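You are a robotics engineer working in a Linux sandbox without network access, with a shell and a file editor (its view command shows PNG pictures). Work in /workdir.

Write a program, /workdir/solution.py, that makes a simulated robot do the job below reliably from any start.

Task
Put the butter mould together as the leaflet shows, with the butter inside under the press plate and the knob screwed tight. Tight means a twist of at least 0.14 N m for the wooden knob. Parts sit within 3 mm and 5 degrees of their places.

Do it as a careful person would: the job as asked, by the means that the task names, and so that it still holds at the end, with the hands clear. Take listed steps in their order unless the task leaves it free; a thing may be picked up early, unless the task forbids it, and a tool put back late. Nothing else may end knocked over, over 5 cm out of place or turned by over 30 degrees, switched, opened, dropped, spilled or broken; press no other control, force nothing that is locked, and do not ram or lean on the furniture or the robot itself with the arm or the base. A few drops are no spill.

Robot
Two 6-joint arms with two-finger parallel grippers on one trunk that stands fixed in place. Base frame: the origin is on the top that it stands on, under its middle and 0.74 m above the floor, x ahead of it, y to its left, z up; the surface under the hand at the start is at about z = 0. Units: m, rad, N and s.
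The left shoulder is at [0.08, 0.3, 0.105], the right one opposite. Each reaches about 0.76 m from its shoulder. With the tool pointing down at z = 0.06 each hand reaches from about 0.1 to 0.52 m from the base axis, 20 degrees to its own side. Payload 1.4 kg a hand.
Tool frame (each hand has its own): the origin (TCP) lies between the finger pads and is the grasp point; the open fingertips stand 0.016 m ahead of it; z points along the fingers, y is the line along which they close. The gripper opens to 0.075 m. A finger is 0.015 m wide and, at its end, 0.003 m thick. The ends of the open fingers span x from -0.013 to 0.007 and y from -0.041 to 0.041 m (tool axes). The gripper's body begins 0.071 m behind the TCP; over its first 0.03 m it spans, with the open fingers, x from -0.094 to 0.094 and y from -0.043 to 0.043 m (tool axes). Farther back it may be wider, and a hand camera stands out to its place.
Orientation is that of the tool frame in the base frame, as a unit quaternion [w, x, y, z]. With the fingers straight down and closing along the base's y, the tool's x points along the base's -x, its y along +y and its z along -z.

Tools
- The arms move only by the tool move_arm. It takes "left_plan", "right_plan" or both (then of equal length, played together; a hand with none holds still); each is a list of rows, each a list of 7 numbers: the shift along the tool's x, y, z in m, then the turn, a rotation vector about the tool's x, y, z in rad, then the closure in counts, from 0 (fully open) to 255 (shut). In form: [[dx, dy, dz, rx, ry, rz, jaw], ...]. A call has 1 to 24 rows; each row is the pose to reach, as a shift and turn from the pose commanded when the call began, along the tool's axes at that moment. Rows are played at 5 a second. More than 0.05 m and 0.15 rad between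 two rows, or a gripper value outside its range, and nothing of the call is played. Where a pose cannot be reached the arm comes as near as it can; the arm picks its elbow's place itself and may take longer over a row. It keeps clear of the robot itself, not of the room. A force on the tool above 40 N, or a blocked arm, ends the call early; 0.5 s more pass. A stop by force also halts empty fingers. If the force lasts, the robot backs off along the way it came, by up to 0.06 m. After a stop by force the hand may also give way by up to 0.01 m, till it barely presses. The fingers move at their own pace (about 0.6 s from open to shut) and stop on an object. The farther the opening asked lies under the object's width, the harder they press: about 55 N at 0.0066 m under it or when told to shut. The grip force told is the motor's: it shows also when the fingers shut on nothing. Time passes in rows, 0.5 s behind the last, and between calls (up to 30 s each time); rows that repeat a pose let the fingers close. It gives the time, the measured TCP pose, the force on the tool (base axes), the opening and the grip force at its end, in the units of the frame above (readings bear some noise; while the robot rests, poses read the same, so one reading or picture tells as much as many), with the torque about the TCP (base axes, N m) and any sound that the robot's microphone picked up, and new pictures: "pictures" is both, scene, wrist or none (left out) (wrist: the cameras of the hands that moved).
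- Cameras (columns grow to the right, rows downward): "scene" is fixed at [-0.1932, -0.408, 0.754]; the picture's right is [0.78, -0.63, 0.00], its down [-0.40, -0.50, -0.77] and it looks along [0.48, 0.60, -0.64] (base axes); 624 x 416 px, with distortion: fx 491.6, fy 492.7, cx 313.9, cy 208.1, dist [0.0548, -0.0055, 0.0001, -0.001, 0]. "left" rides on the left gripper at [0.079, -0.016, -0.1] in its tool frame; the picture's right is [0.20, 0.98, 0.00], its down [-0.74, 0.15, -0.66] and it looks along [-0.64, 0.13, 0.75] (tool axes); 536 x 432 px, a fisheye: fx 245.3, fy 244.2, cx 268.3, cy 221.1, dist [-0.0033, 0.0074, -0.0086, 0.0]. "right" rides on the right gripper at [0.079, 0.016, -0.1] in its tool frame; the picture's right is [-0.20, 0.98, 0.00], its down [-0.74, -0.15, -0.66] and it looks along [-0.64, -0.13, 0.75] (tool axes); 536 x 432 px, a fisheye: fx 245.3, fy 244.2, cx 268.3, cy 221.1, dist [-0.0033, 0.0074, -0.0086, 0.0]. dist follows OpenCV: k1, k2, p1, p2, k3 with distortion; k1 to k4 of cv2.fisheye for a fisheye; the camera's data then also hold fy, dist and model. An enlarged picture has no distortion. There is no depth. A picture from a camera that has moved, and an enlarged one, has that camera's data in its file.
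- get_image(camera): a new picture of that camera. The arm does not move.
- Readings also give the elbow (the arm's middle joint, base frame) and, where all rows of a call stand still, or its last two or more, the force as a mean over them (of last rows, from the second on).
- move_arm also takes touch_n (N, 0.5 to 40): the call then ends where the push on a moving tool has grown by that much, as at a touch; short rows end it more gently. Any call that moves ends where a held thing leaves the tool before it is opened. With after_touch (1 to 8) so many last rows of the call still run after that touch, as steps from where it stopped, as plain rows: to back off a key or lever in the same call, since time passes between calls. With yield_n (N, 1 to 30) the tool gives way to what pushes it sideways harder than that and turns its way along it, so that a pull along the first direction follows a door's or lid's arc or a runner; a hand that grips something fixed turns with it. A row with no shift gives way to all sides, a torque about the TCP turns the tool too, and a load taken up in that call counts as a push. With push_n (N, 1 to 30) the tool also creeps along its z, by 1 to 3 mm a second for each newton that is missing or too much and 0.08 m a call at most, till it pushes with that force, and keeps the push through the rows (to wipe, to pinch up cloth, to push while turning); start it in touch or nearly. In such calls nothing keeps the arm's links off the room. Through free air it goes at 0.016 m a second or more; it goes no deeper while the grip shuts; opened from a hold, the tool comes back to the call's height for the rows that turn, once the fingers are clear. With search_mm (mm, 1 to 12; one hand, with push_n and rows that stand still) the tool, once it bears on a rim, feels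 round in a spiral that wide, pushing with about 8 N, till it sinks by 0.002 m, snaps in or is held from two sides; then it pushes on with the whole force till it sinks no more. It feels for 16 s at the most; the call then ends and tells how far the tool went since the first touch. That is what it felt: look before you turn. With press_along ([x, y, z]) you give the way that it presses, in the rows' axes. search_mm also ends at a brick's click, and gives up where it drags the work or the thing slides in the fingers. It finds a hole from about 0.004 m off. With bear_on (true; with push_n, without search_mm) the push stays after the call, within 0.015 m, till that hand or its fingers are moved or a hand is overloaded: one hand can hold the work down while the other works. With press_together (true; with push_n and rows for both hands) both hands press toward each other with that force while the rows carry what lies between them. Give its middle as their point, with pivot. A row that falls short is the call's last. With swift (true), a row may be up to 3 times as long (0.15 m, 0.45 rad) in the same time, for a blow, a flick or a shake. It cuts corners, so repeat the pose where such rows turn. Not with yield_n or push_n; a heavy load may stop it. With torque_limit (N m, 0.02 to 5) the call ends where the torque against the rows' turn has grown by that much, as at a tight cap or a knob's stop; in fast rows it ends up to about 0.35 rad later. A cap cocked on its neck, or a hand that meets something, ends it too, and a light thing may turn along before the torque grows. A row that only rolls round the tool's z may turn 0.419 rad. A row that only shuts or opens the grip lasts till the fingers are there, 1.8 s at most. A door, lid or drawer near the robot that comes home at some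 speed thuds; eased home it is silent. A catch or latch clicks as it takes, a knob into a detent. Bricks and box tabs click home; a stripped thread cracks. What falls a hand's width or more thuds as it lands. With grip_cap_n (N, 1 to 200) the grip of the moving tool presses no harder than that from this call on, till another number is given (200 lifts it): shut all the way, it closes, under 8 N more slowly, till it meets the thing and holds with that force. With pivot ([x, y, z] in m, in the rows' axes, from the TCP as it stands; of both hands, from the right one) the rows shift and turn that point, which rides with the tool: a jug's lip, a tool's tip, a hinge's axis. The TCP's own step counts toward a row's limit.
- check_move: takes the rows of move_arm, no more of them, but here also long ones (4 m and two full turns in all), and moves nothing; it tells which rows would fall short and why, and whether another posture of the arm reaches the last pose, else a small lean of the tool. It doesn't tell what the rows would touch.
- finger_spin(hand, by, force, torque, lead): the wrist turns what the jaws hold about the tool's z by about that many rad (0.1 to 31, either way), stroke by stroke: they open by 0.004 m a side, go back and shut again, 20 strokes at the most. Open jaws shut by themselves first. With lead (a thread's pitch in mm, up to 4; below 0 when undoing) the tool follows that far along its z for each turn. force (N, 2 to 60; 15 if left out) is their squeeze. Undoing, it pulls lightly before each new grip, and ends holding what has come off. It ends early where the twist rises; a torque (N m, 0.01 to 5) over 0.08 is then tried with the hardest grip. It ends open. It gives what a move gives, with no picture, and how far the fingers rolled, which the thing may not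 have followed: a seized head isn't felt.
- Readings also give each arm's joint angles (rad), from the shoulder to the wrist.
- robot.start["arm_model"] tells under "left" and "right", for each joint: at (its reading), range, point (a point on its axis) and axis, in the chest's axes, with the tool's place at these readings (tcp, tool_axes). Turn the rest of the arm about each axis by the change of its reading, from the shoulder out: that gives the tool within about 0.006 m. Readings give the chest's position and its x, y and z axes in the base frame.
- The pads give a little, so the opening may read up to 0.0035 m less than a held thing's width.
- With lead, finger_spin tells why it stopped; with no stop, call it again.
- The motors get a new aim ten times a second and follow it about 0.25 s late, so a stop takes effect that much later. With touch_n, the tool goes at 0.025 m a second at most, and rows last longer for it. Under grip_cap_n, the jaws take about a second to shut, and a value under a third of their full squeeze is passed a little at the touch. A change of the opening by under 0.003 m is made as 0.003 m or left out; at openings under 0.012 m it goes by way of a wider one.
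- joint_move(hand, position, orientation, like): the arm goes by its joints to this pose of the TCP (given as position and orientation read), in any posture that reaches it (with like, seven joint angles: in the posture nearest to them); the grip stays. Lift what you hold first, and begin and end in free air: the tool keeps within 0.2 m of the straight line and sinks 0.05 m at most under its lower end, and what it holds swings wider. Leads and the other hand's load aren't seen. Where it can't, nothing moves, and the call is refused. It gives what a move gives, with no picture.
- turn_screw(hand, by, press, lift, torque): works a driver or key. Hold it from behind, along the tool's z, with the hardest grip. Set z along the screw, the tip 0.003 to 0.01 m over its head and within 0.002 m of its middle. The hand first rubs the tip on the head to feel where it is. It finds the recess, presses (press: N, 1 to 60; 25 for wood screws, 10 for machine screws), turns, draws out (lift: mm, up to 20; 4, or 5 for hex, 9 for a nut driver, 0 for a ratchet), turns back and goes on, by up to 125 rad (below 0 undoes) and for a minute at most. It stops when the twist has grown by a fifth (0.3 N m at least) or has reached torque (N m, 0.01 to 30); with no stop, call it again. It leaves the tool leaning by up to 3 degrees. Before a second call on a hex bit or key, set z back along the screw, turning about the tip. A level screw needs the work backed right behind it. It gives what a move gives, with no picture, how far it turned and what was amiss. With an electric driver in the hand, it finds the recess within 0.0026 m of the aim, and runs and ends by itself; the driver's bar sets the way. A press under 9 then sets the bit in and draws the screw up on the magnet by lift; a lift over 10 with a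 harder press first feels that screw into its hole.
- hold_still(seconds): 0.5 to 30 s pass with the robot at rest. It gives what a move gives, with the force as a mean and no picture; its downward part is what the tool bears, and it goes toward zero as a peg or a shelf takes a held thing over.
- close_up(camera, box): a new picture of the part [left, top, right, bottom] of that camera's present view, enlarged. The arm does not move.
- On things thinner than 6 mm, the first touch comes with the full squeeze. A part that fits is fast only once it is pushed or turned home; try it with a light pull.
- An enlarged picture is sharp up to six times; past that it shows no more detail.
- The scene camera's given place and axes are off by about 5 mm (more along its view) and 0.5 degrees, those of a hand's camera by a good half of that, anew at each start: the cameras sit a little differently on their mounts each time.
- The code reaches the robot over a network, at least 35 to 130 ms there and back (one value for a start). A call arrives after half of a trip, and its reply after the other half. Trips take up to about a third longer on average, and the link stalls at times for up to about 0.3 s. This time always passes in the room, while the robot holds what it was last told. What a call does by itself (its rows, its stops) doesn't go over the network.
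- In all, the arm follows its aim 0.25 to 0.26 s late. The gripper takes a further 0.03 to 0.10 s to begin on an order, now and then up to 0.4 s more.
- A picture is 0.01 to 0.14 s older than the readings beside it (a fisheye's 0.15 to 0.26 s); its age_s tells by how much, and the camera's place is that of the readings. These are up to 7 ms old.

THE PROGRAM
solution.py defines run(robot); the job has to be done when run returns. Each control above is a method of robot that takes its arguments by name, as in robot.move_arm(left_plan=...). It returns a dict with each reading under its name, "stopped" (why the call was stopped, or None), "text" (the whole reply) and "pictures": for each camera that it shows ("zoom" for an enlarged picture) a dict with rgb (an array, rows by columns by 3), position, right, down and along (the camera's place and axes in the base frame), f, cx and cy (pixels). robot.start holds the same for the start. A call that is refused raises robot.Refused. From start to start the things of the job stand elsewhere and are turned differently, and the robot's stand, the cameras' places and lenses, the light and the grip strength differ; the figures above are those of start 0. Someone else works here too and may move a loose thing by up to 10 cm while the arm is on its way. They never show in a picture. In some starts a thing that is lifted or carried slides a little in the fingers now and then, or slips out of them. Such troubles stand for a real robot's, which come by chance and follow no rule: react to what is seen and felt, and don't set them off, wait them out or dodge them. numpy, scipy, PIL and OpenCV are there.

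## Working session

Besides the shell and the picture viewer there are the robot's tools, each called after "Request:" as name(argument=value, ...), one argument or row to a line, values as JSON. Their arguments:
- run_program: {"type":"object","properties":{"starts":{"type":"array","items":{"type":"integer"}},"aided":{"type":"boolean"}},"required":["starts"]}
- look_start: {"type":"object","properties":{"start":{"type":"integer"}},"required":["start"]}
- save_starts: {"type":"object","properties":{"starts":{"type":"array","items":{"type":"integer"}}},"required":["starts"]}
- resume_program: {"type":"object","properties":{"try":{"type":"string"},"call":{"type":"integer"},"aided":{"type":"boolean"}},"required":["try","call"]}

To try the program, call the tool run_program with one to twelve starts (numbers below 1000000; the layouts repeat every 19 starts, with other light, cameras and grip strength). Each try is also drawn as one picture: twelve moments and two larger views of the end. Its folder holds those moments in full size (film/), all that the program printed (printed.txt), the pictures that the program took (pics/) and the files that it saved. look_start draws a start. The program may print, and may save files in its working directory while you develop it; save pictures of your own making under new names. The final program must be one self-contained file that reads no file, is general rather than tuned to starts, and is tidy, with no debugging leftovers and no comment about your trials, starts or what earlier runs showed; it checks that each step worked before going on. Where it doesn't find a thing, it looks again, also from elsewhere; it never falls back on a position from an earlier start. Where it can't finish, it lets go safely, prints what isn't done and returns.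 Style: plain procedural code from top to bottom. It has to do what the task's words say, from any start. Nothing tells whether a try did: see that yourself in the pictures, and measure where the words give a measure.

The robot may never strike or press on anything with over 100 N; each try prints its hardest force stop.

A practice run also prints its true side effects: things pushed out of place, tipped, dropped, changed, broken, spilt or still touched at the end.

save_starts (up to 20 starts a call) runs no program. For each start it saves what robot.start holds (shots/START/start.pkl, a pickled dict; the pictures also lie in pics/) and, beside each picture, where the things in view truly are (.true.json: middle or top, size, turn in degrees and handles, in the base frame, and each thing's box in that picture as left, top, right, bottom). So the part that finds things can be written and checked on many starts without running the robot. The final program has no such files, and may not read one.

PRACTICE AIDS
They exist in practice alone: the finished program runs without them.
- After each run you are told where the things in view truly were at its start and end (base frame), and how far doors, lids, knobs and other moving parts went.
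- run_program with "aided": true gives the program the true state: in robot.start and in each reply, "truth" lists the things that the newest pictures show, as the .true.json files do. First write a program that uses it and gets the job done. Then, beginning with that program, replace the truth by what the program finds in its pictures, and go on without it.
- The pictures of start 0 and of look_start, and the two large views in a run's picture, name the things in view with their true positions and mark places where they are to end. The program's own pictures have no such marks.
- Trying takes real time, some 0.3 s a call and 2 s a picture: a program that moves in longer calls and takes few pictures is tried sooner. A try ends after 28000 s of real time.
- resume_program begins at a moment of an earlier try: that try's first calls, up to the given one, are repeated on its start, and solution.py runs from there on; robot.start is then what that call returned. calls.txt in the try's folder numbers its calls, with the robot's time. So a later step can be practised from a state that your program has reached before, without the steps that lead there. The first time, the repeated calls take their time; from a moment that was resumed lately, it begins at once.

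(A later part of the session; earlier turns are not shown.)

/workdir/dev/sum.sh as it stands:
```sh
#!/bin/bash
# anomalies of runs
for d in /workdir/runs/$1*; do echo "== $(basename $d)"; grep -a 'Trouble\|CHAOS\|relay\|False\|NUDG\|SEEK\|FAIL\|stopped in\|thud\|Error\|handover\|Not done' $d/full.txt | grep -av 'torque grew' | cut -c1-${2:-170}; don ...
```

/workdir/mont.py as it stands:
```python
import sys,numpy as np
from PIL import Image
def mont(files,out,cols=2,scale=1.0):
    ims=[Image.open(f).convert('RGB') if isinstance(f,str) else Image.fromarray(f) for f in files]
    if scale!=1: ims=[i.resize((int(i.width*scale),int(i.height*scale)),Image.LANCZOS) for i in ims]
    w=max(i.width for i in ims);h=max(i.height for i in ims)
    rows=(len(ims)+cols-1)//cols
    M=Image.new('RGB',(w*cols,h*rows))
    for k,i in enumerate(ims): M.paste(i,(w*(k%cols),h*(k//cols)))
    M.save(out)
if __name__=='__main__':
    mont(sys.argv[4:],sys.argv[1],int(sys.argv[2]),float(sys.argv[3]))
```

Request:
run_program(
  starts=[44,45,46,47,48,49,50,51,52,53,54,55],
)

```text
start 44: the program ran to its end; ended at 849 s after 467 calls; force stops 0; side effects: none; picture: runs/059_start44/film.png
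truly, at the start (base frame, m): mould base middle [0.239, 0.212, 0.011], turned 81.0 degrees; mould side middle [0.167, 0.479, 0.045], turned 106.0 degrees; mould end middle [0.447, 0.378, 0.04], turned -115.0 degrees; mould clamp middle [0.336, -0.039, 0.02], turned -163.0 degrees; mould side middle [0.225, 0.495, 0.045], turned 106.0 degrees; mould end middle [0.422, 0.323, 0.04], turned -115.0 degrees; mould clamp middle [0.455, -0.149, 0.02], turned 48.0 degrees; butter block middle [0.482, 0.026, 0.029], turned -88.0 degrees; press plate middle [0.222, -0.027, 0.016], turned -118.0 degrees; wooden knob middle [0.38, 0.121, 0.019], turned 100.0 degrees; end holder middle [0.434, 0.35, 0.012], turned -115.0 degrees; leaflet middle [0.66, 0.227, 0.133], turned -91.0 degrees; side holder middle [0.196, 0.487, 0.012], turned -74.0 degrees; butter dish middle [0.482, 0.026, 0.005], turned -88.0 degrees
truly, at the end (base frame, m): mould base middle [0.226, 0.213, 0.011], turned 78.0 degrees; mould side middle [0.192, 0.22, 0.047], turned -102.0 degrees; mould end middle [0.212, 0.148, 0.052], turned -102.0 degrees; mould clamp middle [0.209, 0.13, 0.072], turned -102.0 degrees; mould side middle [0.261, 0.206, 0.047], turned 78.0 degrees; mould end middle [0.24, 0.279, 0.052], turned -102.0 degrees; mould clamp middle [0.244, 0.297, 0.072], turned -102.0 degrees; press plate middle [0.227, 0.214, 0.088], turned -103.0 degrees; wooden knob middle [0.227, 0.214, 0.111], turned -163.0 degrees; side holder middle [0.196, 0.487, 0.012], turned -74.0 degrees; end holder middle [0.434, 0.351, 0.012], turned -115.0 degrees
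The mould is together and the knob is tight.

start 45: the program ran to its end; ended at 939 s after 460 calls; force stops 0; side effects: none; picture: runs/059_start45/film.png
truly, at the start (base frame, m): mould base middle [0.356, 0.331, 0.011], turned 3.0 degrees; mould side middle [0.227, 0.528, 0.045], turned 117.0 degrees; mould end middle [0.449, 0.529, 0.04], turned -58.0 degrees; mould clamp middle [0.337, -0.133, 0.02], turned -51.0 degrees; mould side middle [0.281, 0.556, 0.045], turned 117.0 degrees; mould end middle [0.48, 0.478, 0.04], turned -58.0 degrees; mould clamp middle [0.327, 0.171, 0.02], turned -86.0 degrees; butter block middle [0.472, 0.057, 0.029], turned -85.0 degrees; press plate middle [0.327, -0.014, 0.016], turned -16.0 degrees; wooden knob middle [0.342, 0.063, 0.019], turned -174.0 degrees; side holder middle [0.254, 0.542, 0.012], turned -63.0 degrees; end holder middle [0.465, 0.503, 0.012], turned -58.0 degrees; butter dish middle [0.472, 0.057, 0.005], turned -85.0 degrees
truly, at the end (base frame, m): mould base middle [0.356, 0.332, 0.011], turned 3.0 degrees; mould side middle [0.357, 0.297, 0.047], turned 2.0 degrees; mould end middle [0.423, 0.335, 0.052], turned 2.0 degrees; mould clamp middle [0.271, 0.328, 0.072], turned -178.0 degrees; mould side middle [0.355, 0.367, 0.047], turned -178.0 degrees; mould end middle [0.289, 0.329, 0.052], turned 2.0 degrees; mould clamp middle [0.442, 0.335, 0.072], turned 2.0 degrees; press plate middle [0.355, 0.331, 0.088], turned 2.0 degrees; wooden knob middle [0.355, 0.331, 0.111], turned -155.0 degrees; side holder middle [0.254, 0.542, 0.012], turned -63.0 degrees; end holder middle [0.465, 0.503, 0.012], turned -58.0 degrees
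The mould is together and the knob is tight.

start 46: the program ran to its end; ended at 774 s after 414 calls; force stops 0; side effects: none; picture: runs/059_start46/film.png
truly, at the start (base frame, m): mould base middle [0.287, 0.02, 0.011], turned -179.0 degrees; mould side middle [0.205, 0.26, 0.045], turned 84.0 degrees; mould end middle [0.468, 0.196, 0.04], turned -79.0 degrees; mould clamp middle [0.326, -0.144, 0.02], turned 9.0 degrees; mould side middle [0.265, 0.253, 0.045], turned 84.0 degrees; mould end middle [0.48, 0.137, 0.04], turned -79.0 degrees; mould clamp middle [0.2, -0.349, 0.02], turned 141.0 degrees; butter block middle [0.469, -0.229, 0.029], turned -85.0 degrees; press plate middle [0.445, -0.411, 0.016], turned -34.0 degrees; wooden knob middle [0.272, -0.218, 0.019], turned 131.0 degrees; butter dish middle [0.469, -0.229, 0.005], turned -85.0 degrees; end holder middle [0.474, 0.167, 0.012], turned -79.0 degrees; side holder middle [0.235, 0.257, 0.012], turned -96.0 degrees; leaflet middle [0.65, -0.05, 0.133], turned -92.0 degrees; scrubbing brush middle [0.71, 0.473, 0.042], turned -96.0 degrees
truly, at the end (base frame, m): mould base middle [0.287, 0.02, 0.011], turned -179.0 degrees; mould side middle [0.287, -0.015, 0.047], turned 1.0 degrees; mould end middle [0.353, 0.021, 0.052], turned -179.0 degrees; mould clamp middle [0.201, 0.018, 0.072], turned 1.0 degrees; mould side middle [0.286, 0.055, 0.047], turned -179.0 degrees; mould end middle [0.22, 0.019, 0.052], turned -179.0 degrees; mould clamp middle [0.372, 0.021, 0.072], turned -179.0 degrees; press plate middle [0.286, 0.019, 0.088], turned 1.0 degrees; wooden knob middle [0.286, 0.019, 0.111], turned -178.0 degrees; side holder middle [0.235, 0.257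, 0.012], turned -96.0 degrees; butter dish middle [0.469, -0.229, 0.005], turned -85.0 degrees; end holder middle [0.474, 0.167, 0.012], turned -79.0 degrees
The mould is together and the knob is tight.

start 47: the program ran to its end; ended at 790 s after 412 calls; force stops 0; side effects: none; picture: runs/059_start47/film.png
truly, at the start (base frame, m): mould base middle [0.324, 0.031, 0.011], turned 82.0 degrees; mould side middle [0.217, 0.332, 0.045], turned 72.0 degrees; mould end middle [0.486, 0.261, 0.04], turned -90.0 degrees; mould clamp middle [0.256, -0.185, 0.02], turned -37.0 degrees; mould side middle [0.274, 0.313, 0.045], turned 72.0 degrees; mould end middle [0.485, 0.201, 0.04], turned -90.0 degrees; mould clamp middle [0.455, -0.034, 0.02], turned -174.0 degrees; butter block middle [0.418, -0.208, 0.029], turned -103.0 degrees; press plate middle [0.298, -0.361, 0.016], turned -12.0 degrees; wooden knob middle [0.413, -0.392, 0.019], turned 143.0 degrees; butter dish middle [0.418, -0.208, 0.005], turned -103.0 degrees; end holder middle [0.486, 0.231, 0.012], turned -90.0 degrees; side holder middle [0.245, 0.322, 0.012], turned -108.0 degrees; leaflet middle [0.623, -0.07, 0.133], turned -95.0 degrees; scrubbing brush middle [0.71, 0.473, 0.042], turned -96.0 degrees
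truly, at the end (base frame, m): mould base middle [0.324, 0.031, 0.011], turned 81.0 degrees; mould side middle [0.359, 0.026, 0.047], turned 81.0 degrees; mould end middle [0.314, -0.035, 0.052], turned -99.0 degrees; mould clamp middle [0.337, 0.116, 0.072], turned -99.0 degrees; mould side middle [0.29, 0.037, 0.047], turned -99.0 degrees; mould end middle [0.334, 0.098, 0.052], turned -99.0 degrees; mould clamp middle [0.311, -0.053, 0.072], turned 81.0 degrees; butter block middle [0.323, 0.034, 0.047], turned -99.0 degrees; press plate middle [0.325, 0.032, 0.088], turned 82.0 degrees; wooden knob middle [0.325, 0.032, 0.111], turned -135.0 degrees; side holder middle [0.245, 0.323, 0.012], turned -108.0 degrees; butter dish middle [0.418, -0.208, 0.005], turned -103.0 degrees; end holder middle [0.486, 0.231, 0.012], turned -90.0 degrees
The mould is together and the knob is tight.

start 48: the program ran to its end; ended at 1310 s after 742 calls; force stops 0; side effects: none; picture: runs/059_start48/film.png
truly, at the start (base frame, m): mould base middle [0.266, 0.067, 0.011], turned 14.0 degrees; mould side middle [0.25, 0.369, 0.045], turned 63.0 degrees; mould end middle [0.484, 0.37, 0.04], turned -86.0 degrees; mould clamp middle [0.149, -0.099, 0.02], turned -109.0 degrees; mould side middle [0.303, 0.342, 0.045], turned 63.0 degrees; mould end middle [0.487, 0.31, 0.04], turned -86.0 degrees; mould clamp middle [0.439, -0.298, 0.02], turned 78.0 degrees; butter block middle [0.384, -0.13, 0.029], turned -88.0 degrees; press plate middle [0.234, -0.313, 0.016], turned -18.0 degrees; wooden knob middle [0.176, -0.198, 0.019], turned -140.0 degrees; end holder middle [0.485, 0.34, 0.012], turned -86.0 degrees; side holder middle [0.277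, 0.355, 0.012], turned -117.0 degrees; butter dish middle [0.384, -0.13, 0.005], turned -88.0 degrees; leaflet middle [0.662, 0.102, 0.133], turned -87.0 degrees; scrubbing brush middle [0.71, 0.573, 0.042], turned -96.0 degrees
truly, at the end (base frame, m): mould base middle [0.266, 0.066, 0.011], turned 14.0 degrees; mould side middle [0.274, 0.032, 0.047], turned 14.0 degrees; mould end middle [0.331, 0.083, 0.052], turned -167.0 degrees; mould clamp middle [0.183, 0.046, 0.072], turned -167.0 degrees; mould side middle [0.258, 0.101, 0.047], turned -166.0 degrees; mould end middle [0.202, 0.051, 0.052], turned -167.0 degrees; mould clamp middle [0.349, 0.087, 0.072], turned -167.0 degrees; butter block middle [0.267, 0.067, 0.047], turned -167.0 degrees; press plate middle [0.204, -0.079, 0.016], turned -85.0 degrees; wooden knob middle [0.267, 0.067, 0.091], turned -124.0 degrees; side holder middle [0.277, 0.355, 0.012], turned -117.0 degrees; end holder middle [0.485, 0.34, 0.012], turned -86.0 degrees; butter dish middle [0.384, -0.13, 0.005], turned -88.0 degrees
Not done: knob (1)

start 49: the program ran to its end; ended at 717 s after 387 calls; force stops 0; side effects: none; picture: runs/059_start49/film.png
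truly, at the start (base frame, m): mould base middle [0.224, 0.227, 0.011], turned -108.0 degrees; mould side middle [0.229, 0.582, 0.045], turned 77.0 degrees; mould end middle [0.423, 0.473, 0.04], turned -52.0 degrees; mould clamp middle [0.424, 0.263, 0.02], turned -87.0 degrees; mould side middle [0.288, 0.568, 0.045], turned 77.0 degrees; mould end middle [0.46, 0.426, 0.04], turned -52.0 degrees; mould clamp middle [0.214, -0.072, 0.02], turned 177.0 degrees; butter block middle [0.418, 0.019, 0.029], turned -93.0 degrees; press plate middle [0.326, -0.144, 0.016], turned 19.0 degrees; wooden knob middle [0.449, -0.15, 0.019], turned -153.0 degrees; end holder middle [0.442, 0.449, 0.012], turned -52.0 degrees; leaflet middle [0.635, 0.223, 0.133], turned -90.0 degrees; butter dish middle [0.418, 0.019, 0.005], turned -93.0 degrees; side holder middle [0.258, 0.575, 0.012], turned -103.0 degrees
truly, at the end (base frame, m): mould base middle [0.224, 0.227, 0.011], turned -108.0 degrees; mould side middle [0.191, 0.238, 0.047], turned -108.0 degrees; mould end middle [0.245, 0.29, 0.052], turned -108.0 degrees; mould clamp middle [0.197, 0.146, 0.072], turned -108.0 degrees; mould side middle [0.257, 0.216, 0.047], turned 72.0 degrees; mould end middle [0.203, 0.164, 0.052], turned -108.0 degrees; mould clamp middle [0.251, 0.308, 0.072], turned -108.0 degrees; butter block middle [0.221, 0.225, 0.047], turned -108.0 degrees; press plate middle [0.224, 0.227, 0.088], turned 71.0 degrees; wooden knob middle [0.224, 0.227, 0.111], turned -82.0 degrees; side holder middle [0.258, 0.575, 0.012], turned -103.0 degrees; end holder middle [0.442, 0.449, 0.012], turned -52.0 degrees
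The mould is together and the knob is tight.

start 50: the program ran to its end; ended at 766 s after 411 calls; force stops 0; side effects: none; picture: runs/059_start50/film.png
truly, at the start (base frame, m): mould base middle [0.302, 0.15, 0.011], turned -17.0 degrees; mould side middle [0.209, 0.387, 0.045], turned 116.0 degrees; mould end middle [0.448, 0.383, 0.04], turned -124.0 degrees; mould clamp middle [0.238, -0.182, 0.02], turned -126.0 degrees; mould side middle [0.263, 0.413, 0.045], turned 116.0 degrees; mould end middle [0.415, 0.334, 0.04], turned -124.0 degrees; mould clamp middle [0.352, -0.345, 0.02], turned 33.0 degrees; butter block middle [0.437, -0.082, 0.029], turned -63.0 degrees; press plate middle [0.472, -0.365, 0.016], turned -133.0 degrees; wooden knob middle [0.296, -0.047, 0.019], turned -130.0 degrees; side holder middle [0.236, 0.4, 0.012], turned -64.0 degrees; butter dish middle [0.437, -0.082, 0.005], turned -63.0 degrees; end holder middle [0.431, 0.359, 0.012], turned -124.0 degrees
truly, at the end (base frame, m): mould base middle [0.302, 0.151, 0.011], turned -17.0 degrees; mould side middle [0.292, 0.117, 0.047], turned -17.0 degrees; mould end middle [0.239, 0.171, 0.052], turned 163.0 degrees; mould clamp middle [0.221, 0.176, 0.072], turned -17.0 degrees; mould side middle [0.313, 0.184, 0.047], turned 163.0 degrees; mould end middle [0.366, 0.131, 0.052], turned 163.0 degrees; mould clamp middle [0.384, 0.125, 0.072], turned 163.0 degrees; press plate middle [0.303, 0.15, 0.088], turned -17.0 degrees; wooden knob middle [0.303, 0.15, 0.111], turned -102.0 degrees; side holder middle [0.236, 0.4, 0.012], turned -64.0 degrees; end holder middle [0.431, 0.358, 0.012], turned -124.0 degrees
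The mould is together and the knob is tight.

start 51: the program ran to its end; ended at 746 s after 385 calls; force stops 0; side effects: none; picture: runs/059_start51/film.png
truly, at the start (base frame, m): mould base middle [0.197, 0.01, 0.011], turned -96.0 degrees; mould side middle [0.264, 0.329, 0.045], turned 86.0 degrees; mould end middle [0.439, 0.272, 0.04], turned -81.0 degrees; mould clamp middle [0.245, -0.244, 0.02], turned 116.0 degrees; mould side middle [0.324, 0.325, 0.045], turned 86.0 degrees; mould end middle [0.449, 0.213, 0.04], turned -81.0 degrees; mould clamp middle [0.394, 0.006, 0.02], turned 78.0 degrees; butter block middle [0.432, -0.218, 0.029], turned -83.0 degrees; press plate middle [0.369, -0.408, 0.016], turned -125.0 degrees; wooden knob middle [0.523, -0.343, 0.019], turned 69.0 degrees; end holder middle [0.444, 0.243, 0.012], turned -81.0 degrees; butter dish middle [0.432, -0.218, 0.005], turned -83.0 degrees; side holder middle [0.294, 0.327, 0.012], turned -94.0 degrees; scrubbing brush middle [0.71, 0.473, 0.042], turned -96.0 degrees; leaflet middle [0.659, 0.009, 0.133], turned -88.0 degrees
truly, at the end (base frame, m): mould base middle [0.197, 0.01, 0.011], turned -96.0 degrees; mould side middle [0.232, 0.006, 0.047], turned 83.0 degrees; mould end middle [0.19, -0.056, 0.052], turned -97.0 degrees; mould clamp middle [0.187, -0.075, 0.072], turned 83.0 degrees; mould side middle [0.162, 0.014, 0.047], turned -97.0 degrees; mould end middle [0.205, 0.077, 0.052], turned -97.0 degrees; mould clamp middle [0.207, 0.095, 0.072], turned 83.0 degrees; press plate middle [0.197, 0.011, 0.088], turned -96.0 degrees; wooden knob middle [0.197, 0.011, 0.111], turned 132.0 degrees; side holder middle [0.294, 0.327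, 0.012], turned -94.0 degrees; end holder middle [0.444, 0.243, 0.012], turned -81.0 degrees; butter dish middle [0.432, -0.218, 0.005], turned -83.0 degrees
The mould is together and the knob is tight.

start 52: the program ran to its end; ended at 725 s after 390 calls; force stops 0; side effects: none; picture: runs/059_start52/film.png
truly, at the start (base frame, m): mould base middle [0.236, 0.087, 0.011], turned -176.0 degrees; mould side middle [0.223, 0.303, 0.045], turned 121.0 degrees; mould end middle [0.441, 0.257, 0.04], turned -79.0 degrees; mould clamp middle [0.485, 0.053, 0.02], turned -170.0 degrees; mould side middle [0.274, 0.333, 0.045], turned 121.0 degrees; mould end middle [0.453, 0.198, 0.04], turned -79.0 degrees; mould clamp middle [0.181, -0.14, 0.02], turned -82.0 degrees; butter block middle [0.47, -0.11, 0.029], turned -90.0 degrees; press plate middle [0.376, -0.323, 0.016], turned -40.0 degrees; wooden knob middle [0.622, -0.159, 0.019], turned -86.0 degrees; end holder middle [0.447, 0.228, 0.012], turned -79.0 degrees; side holder middle [0.248, 0.318, 0.012], turned -59.0 degrees; butter dish middle [0.47, -0.11, 0.005], turned -90.0 degrees; leaflet middle [0.664, 0.13, 0.133], turned -84.0 degrees; scrubbing brush middle [0.71, 0.573, 0.042], turned -96.0 degrees
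truly, at the end (base frame, m): mould base middle [0.236, 0.087, 0.011], turned -176.0 degrees; mould side middle [0.238, 0.052, 0.047], turned 4.0 degrees; mould end middle [0.302, 0.091, 0.052], turned -177.0 degrees; mould clamp middle [0.15, 0.082, 0.072], turned -176.0 degrees; mould side middle [0.233, 0.122, 0.047], turned -176.0 degrees; mould end middle [0.169, 0.083, 0.052], turned -177.0 degrees; mould clamp middle [0.321, 0.093, 0.072], turned 4.0 degrees; press plate middle [0.235, 0.087, 0.088], turned 3.0 degrees; wooden knob middle [0.235, 0.087, 0.111], turned -34.0 degrees; side holder middle [0.248, 0.318, 0.012], turned -59.0 degrees; end holder middle [0.447, 0.228, 0.012], turned -79.0 degrees
The mould is together and the knob is tight.

start 53: the program ran to its end; ended at 756 s after 402 calls; force stops 0; side effects: none; picture: runs/059_start53/film.png
truly, at the start (base frame, m): mould base middle [0.255, 0.279, 0.011], turned -18.0 degrees; mould side middle [0.302, 0.549, 0.045], turned 97.0 degrees; mould end middle [0.471, 0.397, 0.04], turned -55.0 degrees; mould clamp middle [0.347, 0.122, 0.02], turned 70.0 degrees; mould side middle [0.362, 0.557, 0.045], turned 97.0 degrees; mould end middle [0.505, 0.348, 0.04], turned -55.0 degrees; mould clamp middle [0.335, 0.047, 0.02], turned -112.0 degrees; butter block middle [0.474, 0.012, 0.029], turned -93.0 degrees; press plate middle [0.436, -0.186, 0.016], turned 77.0 degrees; wooden knob middle [0.241, -0.126, 0.019], turned 15.0 degrees; end holder middle [0.488, 0.372, 0.012], turned -55.0 degrees; leaflet middle [0.674, 0.249, 0.133], turned -89.0 degrees; side holder middle [0.332, 0.553, 0.012], turned -83.0 degrees; butter dish middle [0.474, 0.012, 0.005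], turned -93.0 degrees
truly, at the end (base frame, m): mould base middle [0.255, 0.279, 0.011], turned -18.0 degrees; mould side middle [0.265, 0.312, 0.047], turned 162.0 degrees; mould end middle [0.191, 0.299, 0.052], turned -18.0 degrees; mould clamp middle [0.336, 0.253, 0.072], turned 162.0 degrees; mould side middle [0.244, 0.245, 0.047], turned -18.0 degrees; mould end middle [0.318, 0.259, 0.052], turned -18.0 degrees; mould clamp middle [0.173, 0.305, 0.072], turned -18.0 degrees; butter block middle [0.255, 0.278, 0.047], turned -17.0 degrees; press plate middle [0.254, 0.279, 0.088], turned -18.0 degrees; wooden knob middle [0.254, 0.279, 0.111], turned -163.0 degrees; side holder middle [0.33, 0.551, 0.012], turned -82.0 degrees; end holder middle [0.488, 0.372, 0.012], turned -55.0 degrees
The mould is together and the knob is tight.

start 54: the program ran to its end; ended at 884 s after 428 calls; force stops 0; side effects: none; picture: runs/059_start54/film.png
truly, at the start (base frame, m): mould base middle [0.247, -0.079, 0.011], turned -178.0 degrees; mould side middle [0.193, 0.179, 0.045], turned 79.0 degrees; mould end middle [0.386, 0.151, 0.04], turned -81.0 degrees; mould clamp middle [0.296, -0.544, 0.02], turned -43.0 degrees; mould side middle [0.251, 0.168, 0.045], turned 79.0 degrees; mould end middle [0.396, 0.092, 0.04], turned -81.0 degrees; mould clamp middle [0.193, -0.224, 0.02], turned 3.0 degrees; butter block middle [0.396, -0.386, 0.029], turned -79.0 degrees; press plate middle [0.175, -0.451, 0.016], turned 102.0 degrees; wooden knob middle [0.424, -0.201, 0.019], turned 40.0 degrees; butter dish middle [0.396, -0.386, 0.005], turned -79.0 degrees; end holder middle [0.391, 0.122, 0.012], turned -81.0 degrees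; side holder middle [0.222, 0.174, 0.012], turned -101.0 degrees; scrubbing brush middle [0.71, 0.373, 0.042], turned -96.0 degrees; leaflet middle [0.645, -0.061, 0.133], turned -92.0 degrees
truly, at the end (base frame, m): mould base middle [0.247, -0.079, 0.011], turned -178.0 degrees; mould side middle [0.248, -0.115, 0.047], turned 2.0 degrees; mould end middle [0.313, -0.077, 0.052], turned -178.0 degrees; mould clamp middle [0.161, -0.083, 0.072], turned 2.0 degrees; mould side middle [0.245, -0.044, 0.047], turned -178.0 degrees; mould end middle [0.18, -0.082, 0.052], turned -178.0 degrees; mould clamp middle [0.332, -0.076, 0.072], turned 2.0 degrees; butter block middle [0.248, -0.083, 0.047], turned 2.0 degrees; press plate middle [0.245, -0.079, 0.088], turned -178.0 degrees; wooden knob middle [0.245, -0.079, 0.111], turned -69.0 degrees; butter dish middle [0.396, -0.386, 0.005], turned -79.0 degrees; side holder middle [0.222, 0.174, 0.012], turned -101.0 degrees; end holder middle [0.391, 0.122, 0.012], turned -81.0 degrees
The mould is together and the knob is tight.

start 55: the program ran to its end; ended at 743 s after 399 calls; force stops 0; side effects: none; picture: runs/059_start55/film.png
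truly, at the start (base frame, m): mould base middle [0.3, 0.012, 0.011], turned -156.0 degrees; mould side middle [0.231, 0.3, 0.045], turned 114.0 degrees; mould end middle [0.452, 0.262, 0.04], turned -84.0 degrees; mould clamp middle [0.193, -0.159, 0.02], turned -81.0 degrees; mould side middle [0.286, 0.324, 0.045], turned 114.0 degrees; mould end middle [0.458, 0.202, 0.04], turned -84.0 degrees; mould clamp middle [0.191, -0.422, 0.02], turned 88.0 degrees; butter block middle [0.458, -0.221, 0.029], turned -90.0 degrees; press plate middle [0.477, -0.381, 0.016], turned -20.0 degrees; wooden knob middle [0.291, -0.146, 0.019], turned 57.0 degrees; end holder middle [0.455, 0.232, 0.012], turned -84.0 degrees; butter dish middle [0.458, -0.221, 0.005], turned -90.0 degrees; side holder middle [0.259, 0.312, 0.012], turned -66.0 degrees; leaflet middle [0.667, -0.058, 0.133], turned -94.0 degrees; scrubbing brush middle [0.71, 0.473, 0.042], turned -96.0 degrees
truly, at the end (base frame, m): mould base middle [0.3, 0.012, 0.011], turned -156.0 degrees; mould side middle [0.314, -0.02, 0.047], turned 24.0 degrees; mould end middle [0.361, 0.039, 0.052], turned -156.0 degrees; mould clamp middle [0.222, -0.023, 0.072], turned 24.0 degrees; mould side middle [0.285, 0.044, 0.047], turned -156.0 degrees; mould end middle [0.239, -0.016, 0.052], turned -156.0 degrees; mould clamp middle [0.377, 0.047, 0.072], turned -156.0 degrees; press plate middle [0.3, 0.012, 0.088], turned 24.0 degrees; wooden knob middle [0.3, 0.012, 0.111], turned 103.0 degrees; side holder middle [0.259, 0.312, 0.012], turned -66.0 degrees; end holder middle [0.455, 0.232, 0.012], turned -84.0 degrees; butter dish middle [0.458, -0.221, 0.005], turned -90.0 degrees
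The mould is together and the knob is tight.
```

```bash
cd /workdir && dev/sum.sh 059 140 | head -90; awk '/CHECKPOINT plate1/,/CHECKPOINT knob1/' runs/059_start48/full.txt | cut -c1-200 | head -50
```

```text
== 059_start44
TRIAL side False 9.3 [-11.9   0.2   5.    0.4   2.4  -0.1] []
pick clamp right pitch 0.0 width 0.014 relay
TRIAL butter False 64.2 [ 5.3  3.4 61.7  0.9 -2.1  0.1] []
Trouble: the way is out of reach.
   [call 305 move_arm: stopped in row 2 (left hand): the held thing left the tool; the commanded pose is now the measured one | []]
== 059_start45
Trouble: the side stands the wrong way round.
pick side left pitch 0.1 width 0.014 relay
Trouble: the side lies another way round.
pick clamp right pitch 0.0 width 0.014 relay
   [call 305 move_arm: stopped in row 18 (left hand): the held thing left the tool; the commanded pose is now the measured one | []]
Trouble: the butter slipped out of the fingers.
SEEK butter 3 0.68 (0.64) [356.5 332.3  22.1] [-0.  0.  1.] None
SEEK butter 3 0.60 (0.61) [356.8 331.3  21.9] [-0. -0.  1.] None
== 059_start46
TRIAL clamp False 5.6 [-0.6  2.2  5.2 -0.1 -0.3  0.2] []
TRIAL clamp False 5.5 [ 0.   1.9  5.  -0.1 -0.5 -0.4] []
TRIAL clamp False 6.0 [ 0.1  3.1  5.6 -0.4 -0.4  0.4] []
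== 059_start47
TRIAL clamp False 4.0 [ 0.4  2.7  3.6  1.  -0.2  0.4] []
TRIAL plate False 7.1 [-2.2  0.3  4.9  0.3  2.1 -0.1] []
== 059_start48
Trouble: the side stands the wrong way round.
Trouble: the side stands the wrong way round.
TRIAL knob False 18.0 [-0.1 -1.6 17.8 -0.4  0.5  0.2] []
TRIAL knob False 18.2 [-1.4 -0.8 18.  -0.   0.6 -0. ] []
TRIAL knob False 18.0 [-3.3  0.1 17.9 -0.3  0.4  0.1] []
TRIAL knob False 18.2 [-4.   0.5 18.  -0.1  0.5 -0.6] []
TRIAL knob False 18.5 [-4.   0.3 18.3  0.1  0.7 -0.4] []
TRIAL knob False 18.1 [-4.2 -0.1 18.   0.2  0.3 -0.4] []
Trouble: the knob does not go into its place.
NUDGED knob ['0.07', '0.03', '0.17', '0.02', '0.03']
Trouble: the knob is not where it was.
SEEK knob 3 0.57 (0.68) [265.   64.1  72.8] [ 0. -0.  1.] None
SEEK knob 3 0.51 (0.64) [265.1  65.3  73.6] [0. 0. 1.] None
pick knob left pitch 0.7 width 0.032 relay
Trouble: the knob is not where it was.
SEEK knob 3 0.51 (0.62) [264.7  64.2  72.7] [-0. -0.  1.] None
SEEK knob 3 0.51 (0.64) [265.   65.   73.5] [0. 0. 1.] None
pick knob left pitch 0.7 width 0.032 relay
Trouble: the knob is not where it was.
SEEK knob 3 0.54 (0.68) [264.5  66.7  73.1] [-0. -0.  1.] None
SEEK knob 3 0.48 (0.61) [264.3  66.7  73.6] [-0. -0.  1.] None
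pick knob left pitch 0.7 width 0.032 relay
Trouble: the knob is not where it was.
SEEK knob 3 0.51 (0.61) [267.1  65.4  73.4] [-0. -0.  1.] None
SEEK knob 3 0.55 (0.68) [266.9  65.5  73.5] [-0. -0.  1.] None
pick knob left pitch 0.7 width 0.032 relay
Trouble: the knob is not where it was.
Trouble: limit.
Not done: knob (1)
== 059_start49
TRIAL knob False 10.8 [-1.6  0.2 10.2  1.5 -1.5  0.9] []
== 059_start50
pick plate right pitch 0.0 width 0.054 relay
== 059_start51
== 059_start52
== 059_start53
pick plate right pitch 0.0 width 0.054 relay
== 059_start54
   [call 45 move_arm: stopped in row 22 (left hand): the held thing left the tool; the commanded pose is now the measured one | []]
Trouble: the side slipped out of the fingers.
SEEK side 3 0.65 (0.64) [239.6 -55.1  23.3] [ 0. -0.  1.] None
SEEK side 3 0.66 (0.70) [240.  -54.6  23.4] [-0. -0.  1.] None
TRIAL side False 8.6 [ 4.9 -0.2  4.9  0.1 -2.1 -0.4] []
== 059_start55
TRIAL side False 9.7 [ 2.6 -4.6  9.1 -2.6  0.2  0.1] []
Trouble: a move was stopped: the arm would meet the robot.
CHECKPOINT plate1 303
pick plate right pitch 0.1 width 0.054 
  refit plate 0.64 0.46 300 [-1.1 -0.6  0.5  0.2 -0.5 -0.1]
  alike ['117']
  refit plate 0.55 0.33 305 [-0.4  0.2 -0.5 -0.   0.1 -0.1]
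  short [-1.6 -0.8  0.6 -0.  -0.2  0.2]  then [-1.6 -0.8  0.6 -0.  -0.2  0.2] skew 0.0
  width 0.0532 58.8
  load 0.48 SLID(0.35) [-2.  -0.1  0.3 -0.  -0.7  0. ] mould 0.48 0.35 off [-3.2  0.6 19.5 -0.   3.4  0.2] []
  load 0.47  [-2.  -0.2  0.3 -0.2 -0.6 -0. ] mould 0.49 0.39 off [-1.4  0.1 13.9  0.6  3.9  0.1] []
  load 0.48  [-2.  -0.2  0.4 -0.1 -0.6  0. ] mould 0.47 0.41 off [-2.5  0.  19.2  0.1  4.   0.2] []
  load 0.52  [-1.9 -0.1  0.1 -0.3 -0.6 -0.1] mould 0.52 0.43 off [-0.5 -0.5  3.1 -0.2  1.   0.2] []
TRIAL plate True 4.3 [-0.5 -0.5  3.1 -0.2  1.   0.2] []
 mould 0.55 0.48
INSPECT plate 0.45 265 3.5 [-0.2  0.2  2.8  0.3  0.6 -0.5] []
CHECKPOINT knob1 335
```

```bash
cd /workdir && awk '/CHECKPOINT knob1/,0' runs/059_start48/full.txt | cut -c1-170 | head -24; ls runs/059_start48/v* | sed 's/.*\///' | tr '\n' ' ' | cut -c1000-2400
```

```text
CHECKPOINT knob1 335
pick knob left pitch 0.1 width 0.032 
  refit knob 0.58 0.43 186 [-2.6  1.1  5.1 -0.6  0.2 -0.1]
  alike ['60', '15']
  refit knob 0.63 0.42 182 [-0.3 -0.3  0.8  0.1 -0.  -0. ]
  refit knob 0.59 0.55 182 [-0.1 -0.6  0.1 -0.2  0.   0. ]
  short [ 1.  -0.1 -3.   0.4  0.3  0. ]  then [ 1.  -0.1 -3.   0.4  0.3  0. ] skew 0.0
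  width 0.0304 59.1
  load 0.62  [ 0.7  0.7 -3.3 -0.1 -2.1 -0. ] mould 0.58 0.47 off [-1.3  4.1 21.1  1.1 -2.4  0.2] []
  load 0.60  [ 0.7  0.7 -3.4 -0.1 -2.1 -0. ] mould 0.58 0.48 off [-1.9 -1.8 14.4  0.  -0.3  0.1] []
  load 0.58  [ 0.7  0.6 -3.4 -0.  -1.7 -0. ] mould 0.56 0.45 off [-0.8 -0.9  8.2 -0.2 -0.3  0. ] []
TRIAL knob True 8.3 [-0.8 -0.9  8.2 -0.2 -0.3  0. ] []
 mould 0.54 0.30
INSPECT knob 0.64 182 10.9 [-0.7 -1.7 10.7  0.6 -0.3  0.1] []
pick knob left pitch 0.2 width 0.032 
 mould 0.57 0.49  refit knob 0.60 0.38 185 [ 0.8  0.3 -0.9 -0.2  0.2  1. ]
  refit knob 0.55 0.36 179 [-0.6 -0.4 -0.5  0.  -0.2 -0.1]
  short [-1.3  0.1  0.1 -0.1  0.2  0.2]  then [-1.3  0.1  0.1 -0.1  0.2  0.2] skew 0.0
  width 0.0304 58.7
  load 0.56  [-2.   0.7 -0.2 -0.1  0.2  0. ] mould 0.50 0.42 off [ 2.6 -4.5 19.3 -0.9 -0.3  1. ] []
  load 0.55  [-2.   0.7 -0.2 -0.   0.8 -0. ] mould 0.51 0.44 off [ 1.5 -2.3 18.5 -0.3  0.2  0.1] []
  load 0.55  [-2.1  0.7 -0.2  0.1  2.1 -0. ] mould 0.51 0.44 off [-0.1 -1.6 17.8 -0.4  0.5  0.2] []
TRIAL knob False 18.0 [-0.1 -1.6 17.8 -0.4  0.5  0.2] []
  load 0.55  [-2.1  0.7 -0.2  0.2  2.1 -0. ] mould 0.49 0.42 off [-0.9 -1.1 18.1 -0.5  0.4  0. ] []
work_clamp.jpg v053_work_clamp.jpg v054_insp_clamp.jpg v055_refit_butte.jpg v056_refit_butte.jpg v057_work_butter.jpg v058_work_butter.jpg v059_work_butter.jpg v060_work_butter.jpg v061_work_butter.jpg v062_insp_butter.jpg v063_refit_plate.jpg v064_refit_plate.jpg v065_work_plate.jpg v066_work_plate.jpg v067_work_plate.jpg v068_work_plate.jpg v069_insp_plate.jpg v070_refit_knob.jpg v071_refit_knob.jpg v072_refit_knob.jpg v073_work_knob.jpg v074_work_knob.jpg v075_work_knob.jpg v076_insp_knob.jpg v077_refit_knob.jpg v078_refit_knob.jpg v079_work_knob.jpg v080_work_knob.jpg v081_work_knob.jpg v082_work_knob.jpg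 v083_work_knob.jpg v084_work_knob.jpg v085_work_knob.jpg v086_work_knob.jpg v087_work_knob.jpg v088_work_knob.jpg v089_work_knob.jpg v090_work_knob.jpg v091_work_knob.jpg v092_work_knob.jpg v093_work_knob.jpg v094_refit_knob.jpg v095_refit_knob.jpg v096_refit_knob.jpg v097_refit_knob.jpg v098_work_knob.jpg v099_work_knob.jpg v100_work_knob.jpg v101_insp_knob.jpg v102_seek_knob.jpg v103_seek_knob.jpg v104_refit_knob.jpg v105_refit_knob.jpg v106_refit_knob.jpg v107_refit_knob.jpg v108_refit_knob.jpg v109_work_knob.jpg v110_work_knob.jpg v111_work_knob.jpg v112_insp_knob.jpg v113_seek_knob.jpg v114_seek_knob.jpg v115_refit_knob.jpg v116_refit_knob.jpg v117_refit_knob.jpg v118_refit_knob.jpg v119_work_knob.jpg v120_work_knob.jpg v121_work_knob.jpg v122_insp_knob.jpg v123_insp_k
```

View /workdir/runs/059_start48/film.png

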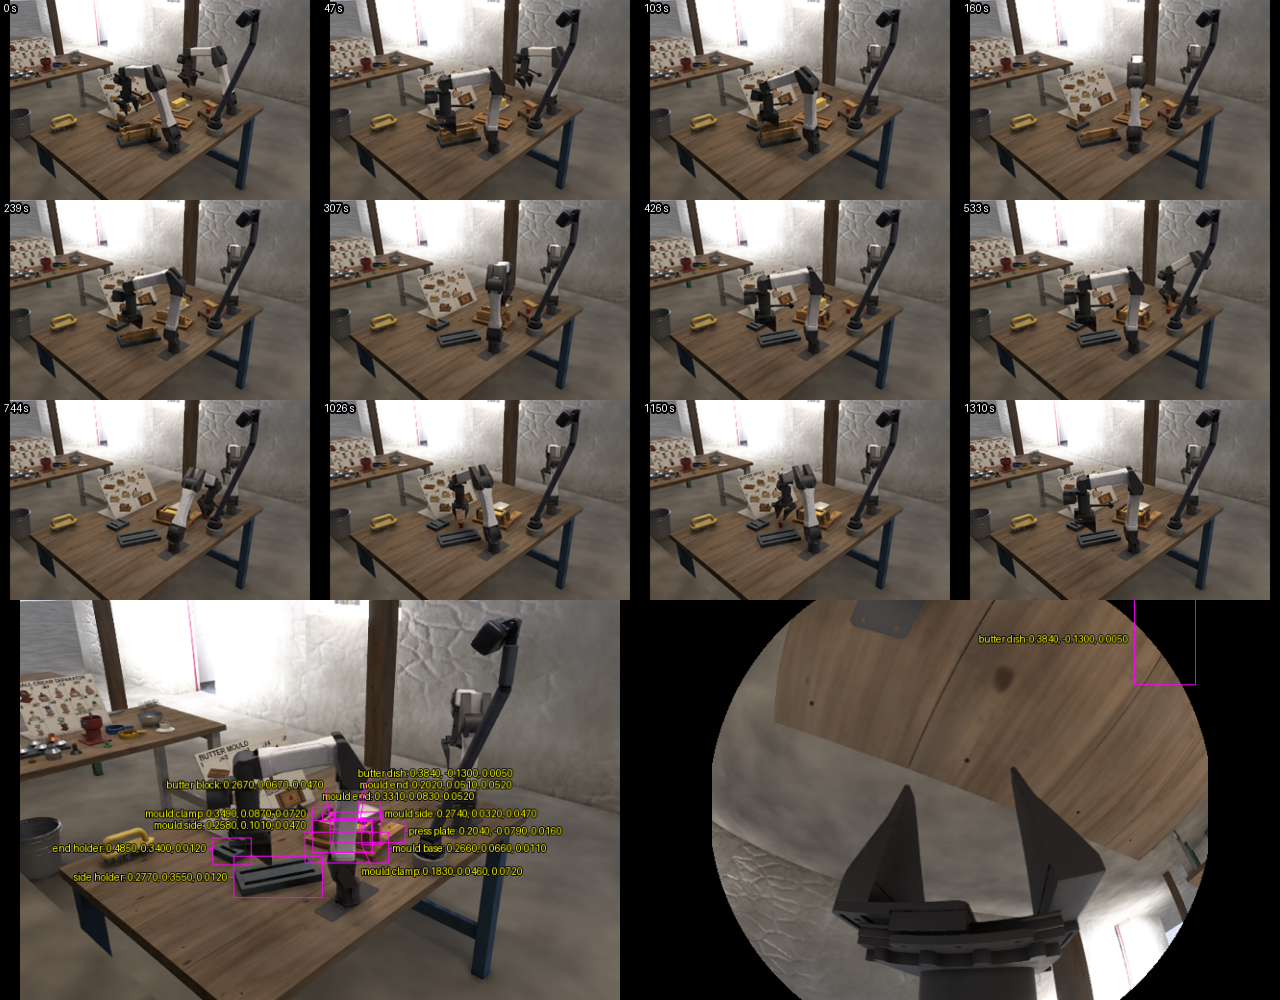

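```bash
cd /workdir && python3 mont.py pics/m.png 2 0.4 runs/059_start48/v076_insp_knob.jpg runs/059_start48/v079_work_knob.jpg; for d in runs/05[89]_* runs/040_* ; do echo -n "$(basename $d): "; grep -a 'TRIAL knob\|INSPECT knob\|INSPECT plate\|TRIAL plate' $d/full.txt | head -7 | awk '{ if ($1=="TRIAL") printf "%s:T%s ", substr($2,1,1), $4; else printf "%s:I%s ", substr($2,1,1), $5 }'; echo; done; awk '/CHECKPOINT knob1/,0' runs/059_start49/full.txt | cut -c1-170 | head -20 | tail -13
```

```text
058_start38: p:T1.8 p:I2.0 k:T7.1 k:I8.1 k:I7.5 k:I0.4 
058_start39: p:T0.8 p:I0.5 k:T7.5 k:I7.5 k:I7.7 k:I0.5 
058_start40: p:T5.4 p:I1.5 k:T7.4 k:I9.7 k:I7.8 k:I0.8 
058_start41: p:T2.1 p:I1.0 k:T6.6 k:I7.9 k:I7.7 k:I0.4 
058_start42: p:T2.2 p:I-1.0 k:T6.6 k:I7.3 k:I7.4 k:I-0.2 
058_start43: p:T6.6 p:T4.8 p:I-0.1 k:T7.8 k:I7.4 k:I7.0 k:I0.9 
059_start44: p:T2.6 p:I-0.1 k:T7.8 k:I9.3 k:I8.1 k:I0.1 
059_start45: p:T3.2 p:I-0.8 k:T7.3 k:I8.6 k:I7.1 k:I0.4 
059_start46: p:T3.0 p:I0.1 k:T7.5 k:I8.0 k:I8.7 k:I0.6 
059_start47: p:T7.1 p:T3.5 p:I2.7 k:T7.5 k:I8.1 k:I7.5 k:I1.2 
059_start48: p:T4.3 p:I3.5 k:T8.3 k:I10.9 k:T18.0 k:T18.2 k:T18.0 
059_start49: p:T4.1 p:I0.4 k:T10.8 k:T9.0 k:I8.7 k:I9.2 k:I0.9 
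059_start50: p:T2.5 p:I0.4 k:T7.8 k:I8.5 k:I9.0 k:I0.9 
059_start51: p:T1.3 p:I1.1 k:T6.4 k:I7.2 k:I6.8 k:I0.2 
059_start52: p:T3.5 p:I2.3 k:T8.0 k:I7.8 k:I8.8 k:I0.6 
059_start53: p:T3.8 p:I0.4 k:T7.8 k:I7.4 k:I7.3 k:I-0.5 
059_start54: p:T1.3 p:I0.3 k:T7.4 k:I8.3 k:I8.3 k:I1.2 
059_start55: p:T2.2 p:I1.6 k:T9.0 k:I8.5 k:I7.8 k:I0.0 
040_start31: 
040_start32: p:T3.0 p:I0.2 k:T7.6 k:I8.3 k:I7.2 k:I0.1 
040_start33: 
040_start34: p:T3.0 p:I-0.4 k:T7.9 k:I7.6 k:I7.6 k:I-0.8 
040_start35: p:T2.2 p:I1.3 k:T6.8 k:I7.5 k:I8.1 k:I0.2 
040_start36: 
040_start37: 
  load 0.58  [ 3.3 -0.1 -0.4 -0.  -0.2  0. ] mould 0.68 0.54 off [-1.3 -0.6 22.3 -0.4 -0.  -0.5] []
  load 0.58  [ 3.4 -0.1 -0.3 -0.  -0.2  0. ] mould 0.67 0.54 off [ 1.4 -0.1 13.9 -0.1  0.7  0.1] []
  load 0.55  [ 3.3 -0.1 -0.2 -0.1 -0.1  0. ] mould 0.46 0.31 off [-1.6  0.2 10.2  1.5 -1.5  0.9] []
TRIAL knob False 10.8 [-1.6  0.2 10.2  1.5 -1.5  0.9] []
  load 0.54  [ 3.4 -0.1 -0.3 -0.  -0.2  0. ] mould 0.44 0.28 off [-1.5 -0.1 14.1 -1.1 -0.1 -1. ] []
  load 0.54  [ 3.4 -0.1 -0.4 -0.  -0.3 -0. ] mould 0.58 0.46 off [ 1.8 -0.6  8.6  0.1  1.1  0.2] []
TRIAL knob True 9.0 [ 1.8 -0.6  8.6  0.1  1.1  0.2] []
 mould 0.62 0.51
INSPECT knob 0.67 190 8.7 [ 1.4 -0.3  8.6 -0.1  0.2  0. ] []
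stroke left 25 0.0
 mould 0.55 0.45
INSPECT knob 0.55 189 9.2 [ 1.6  0.2  9.2 -0.1  0.2  0. ] []
  turned 24 0 8.6 [0.12, 0.03, 0.05]
```

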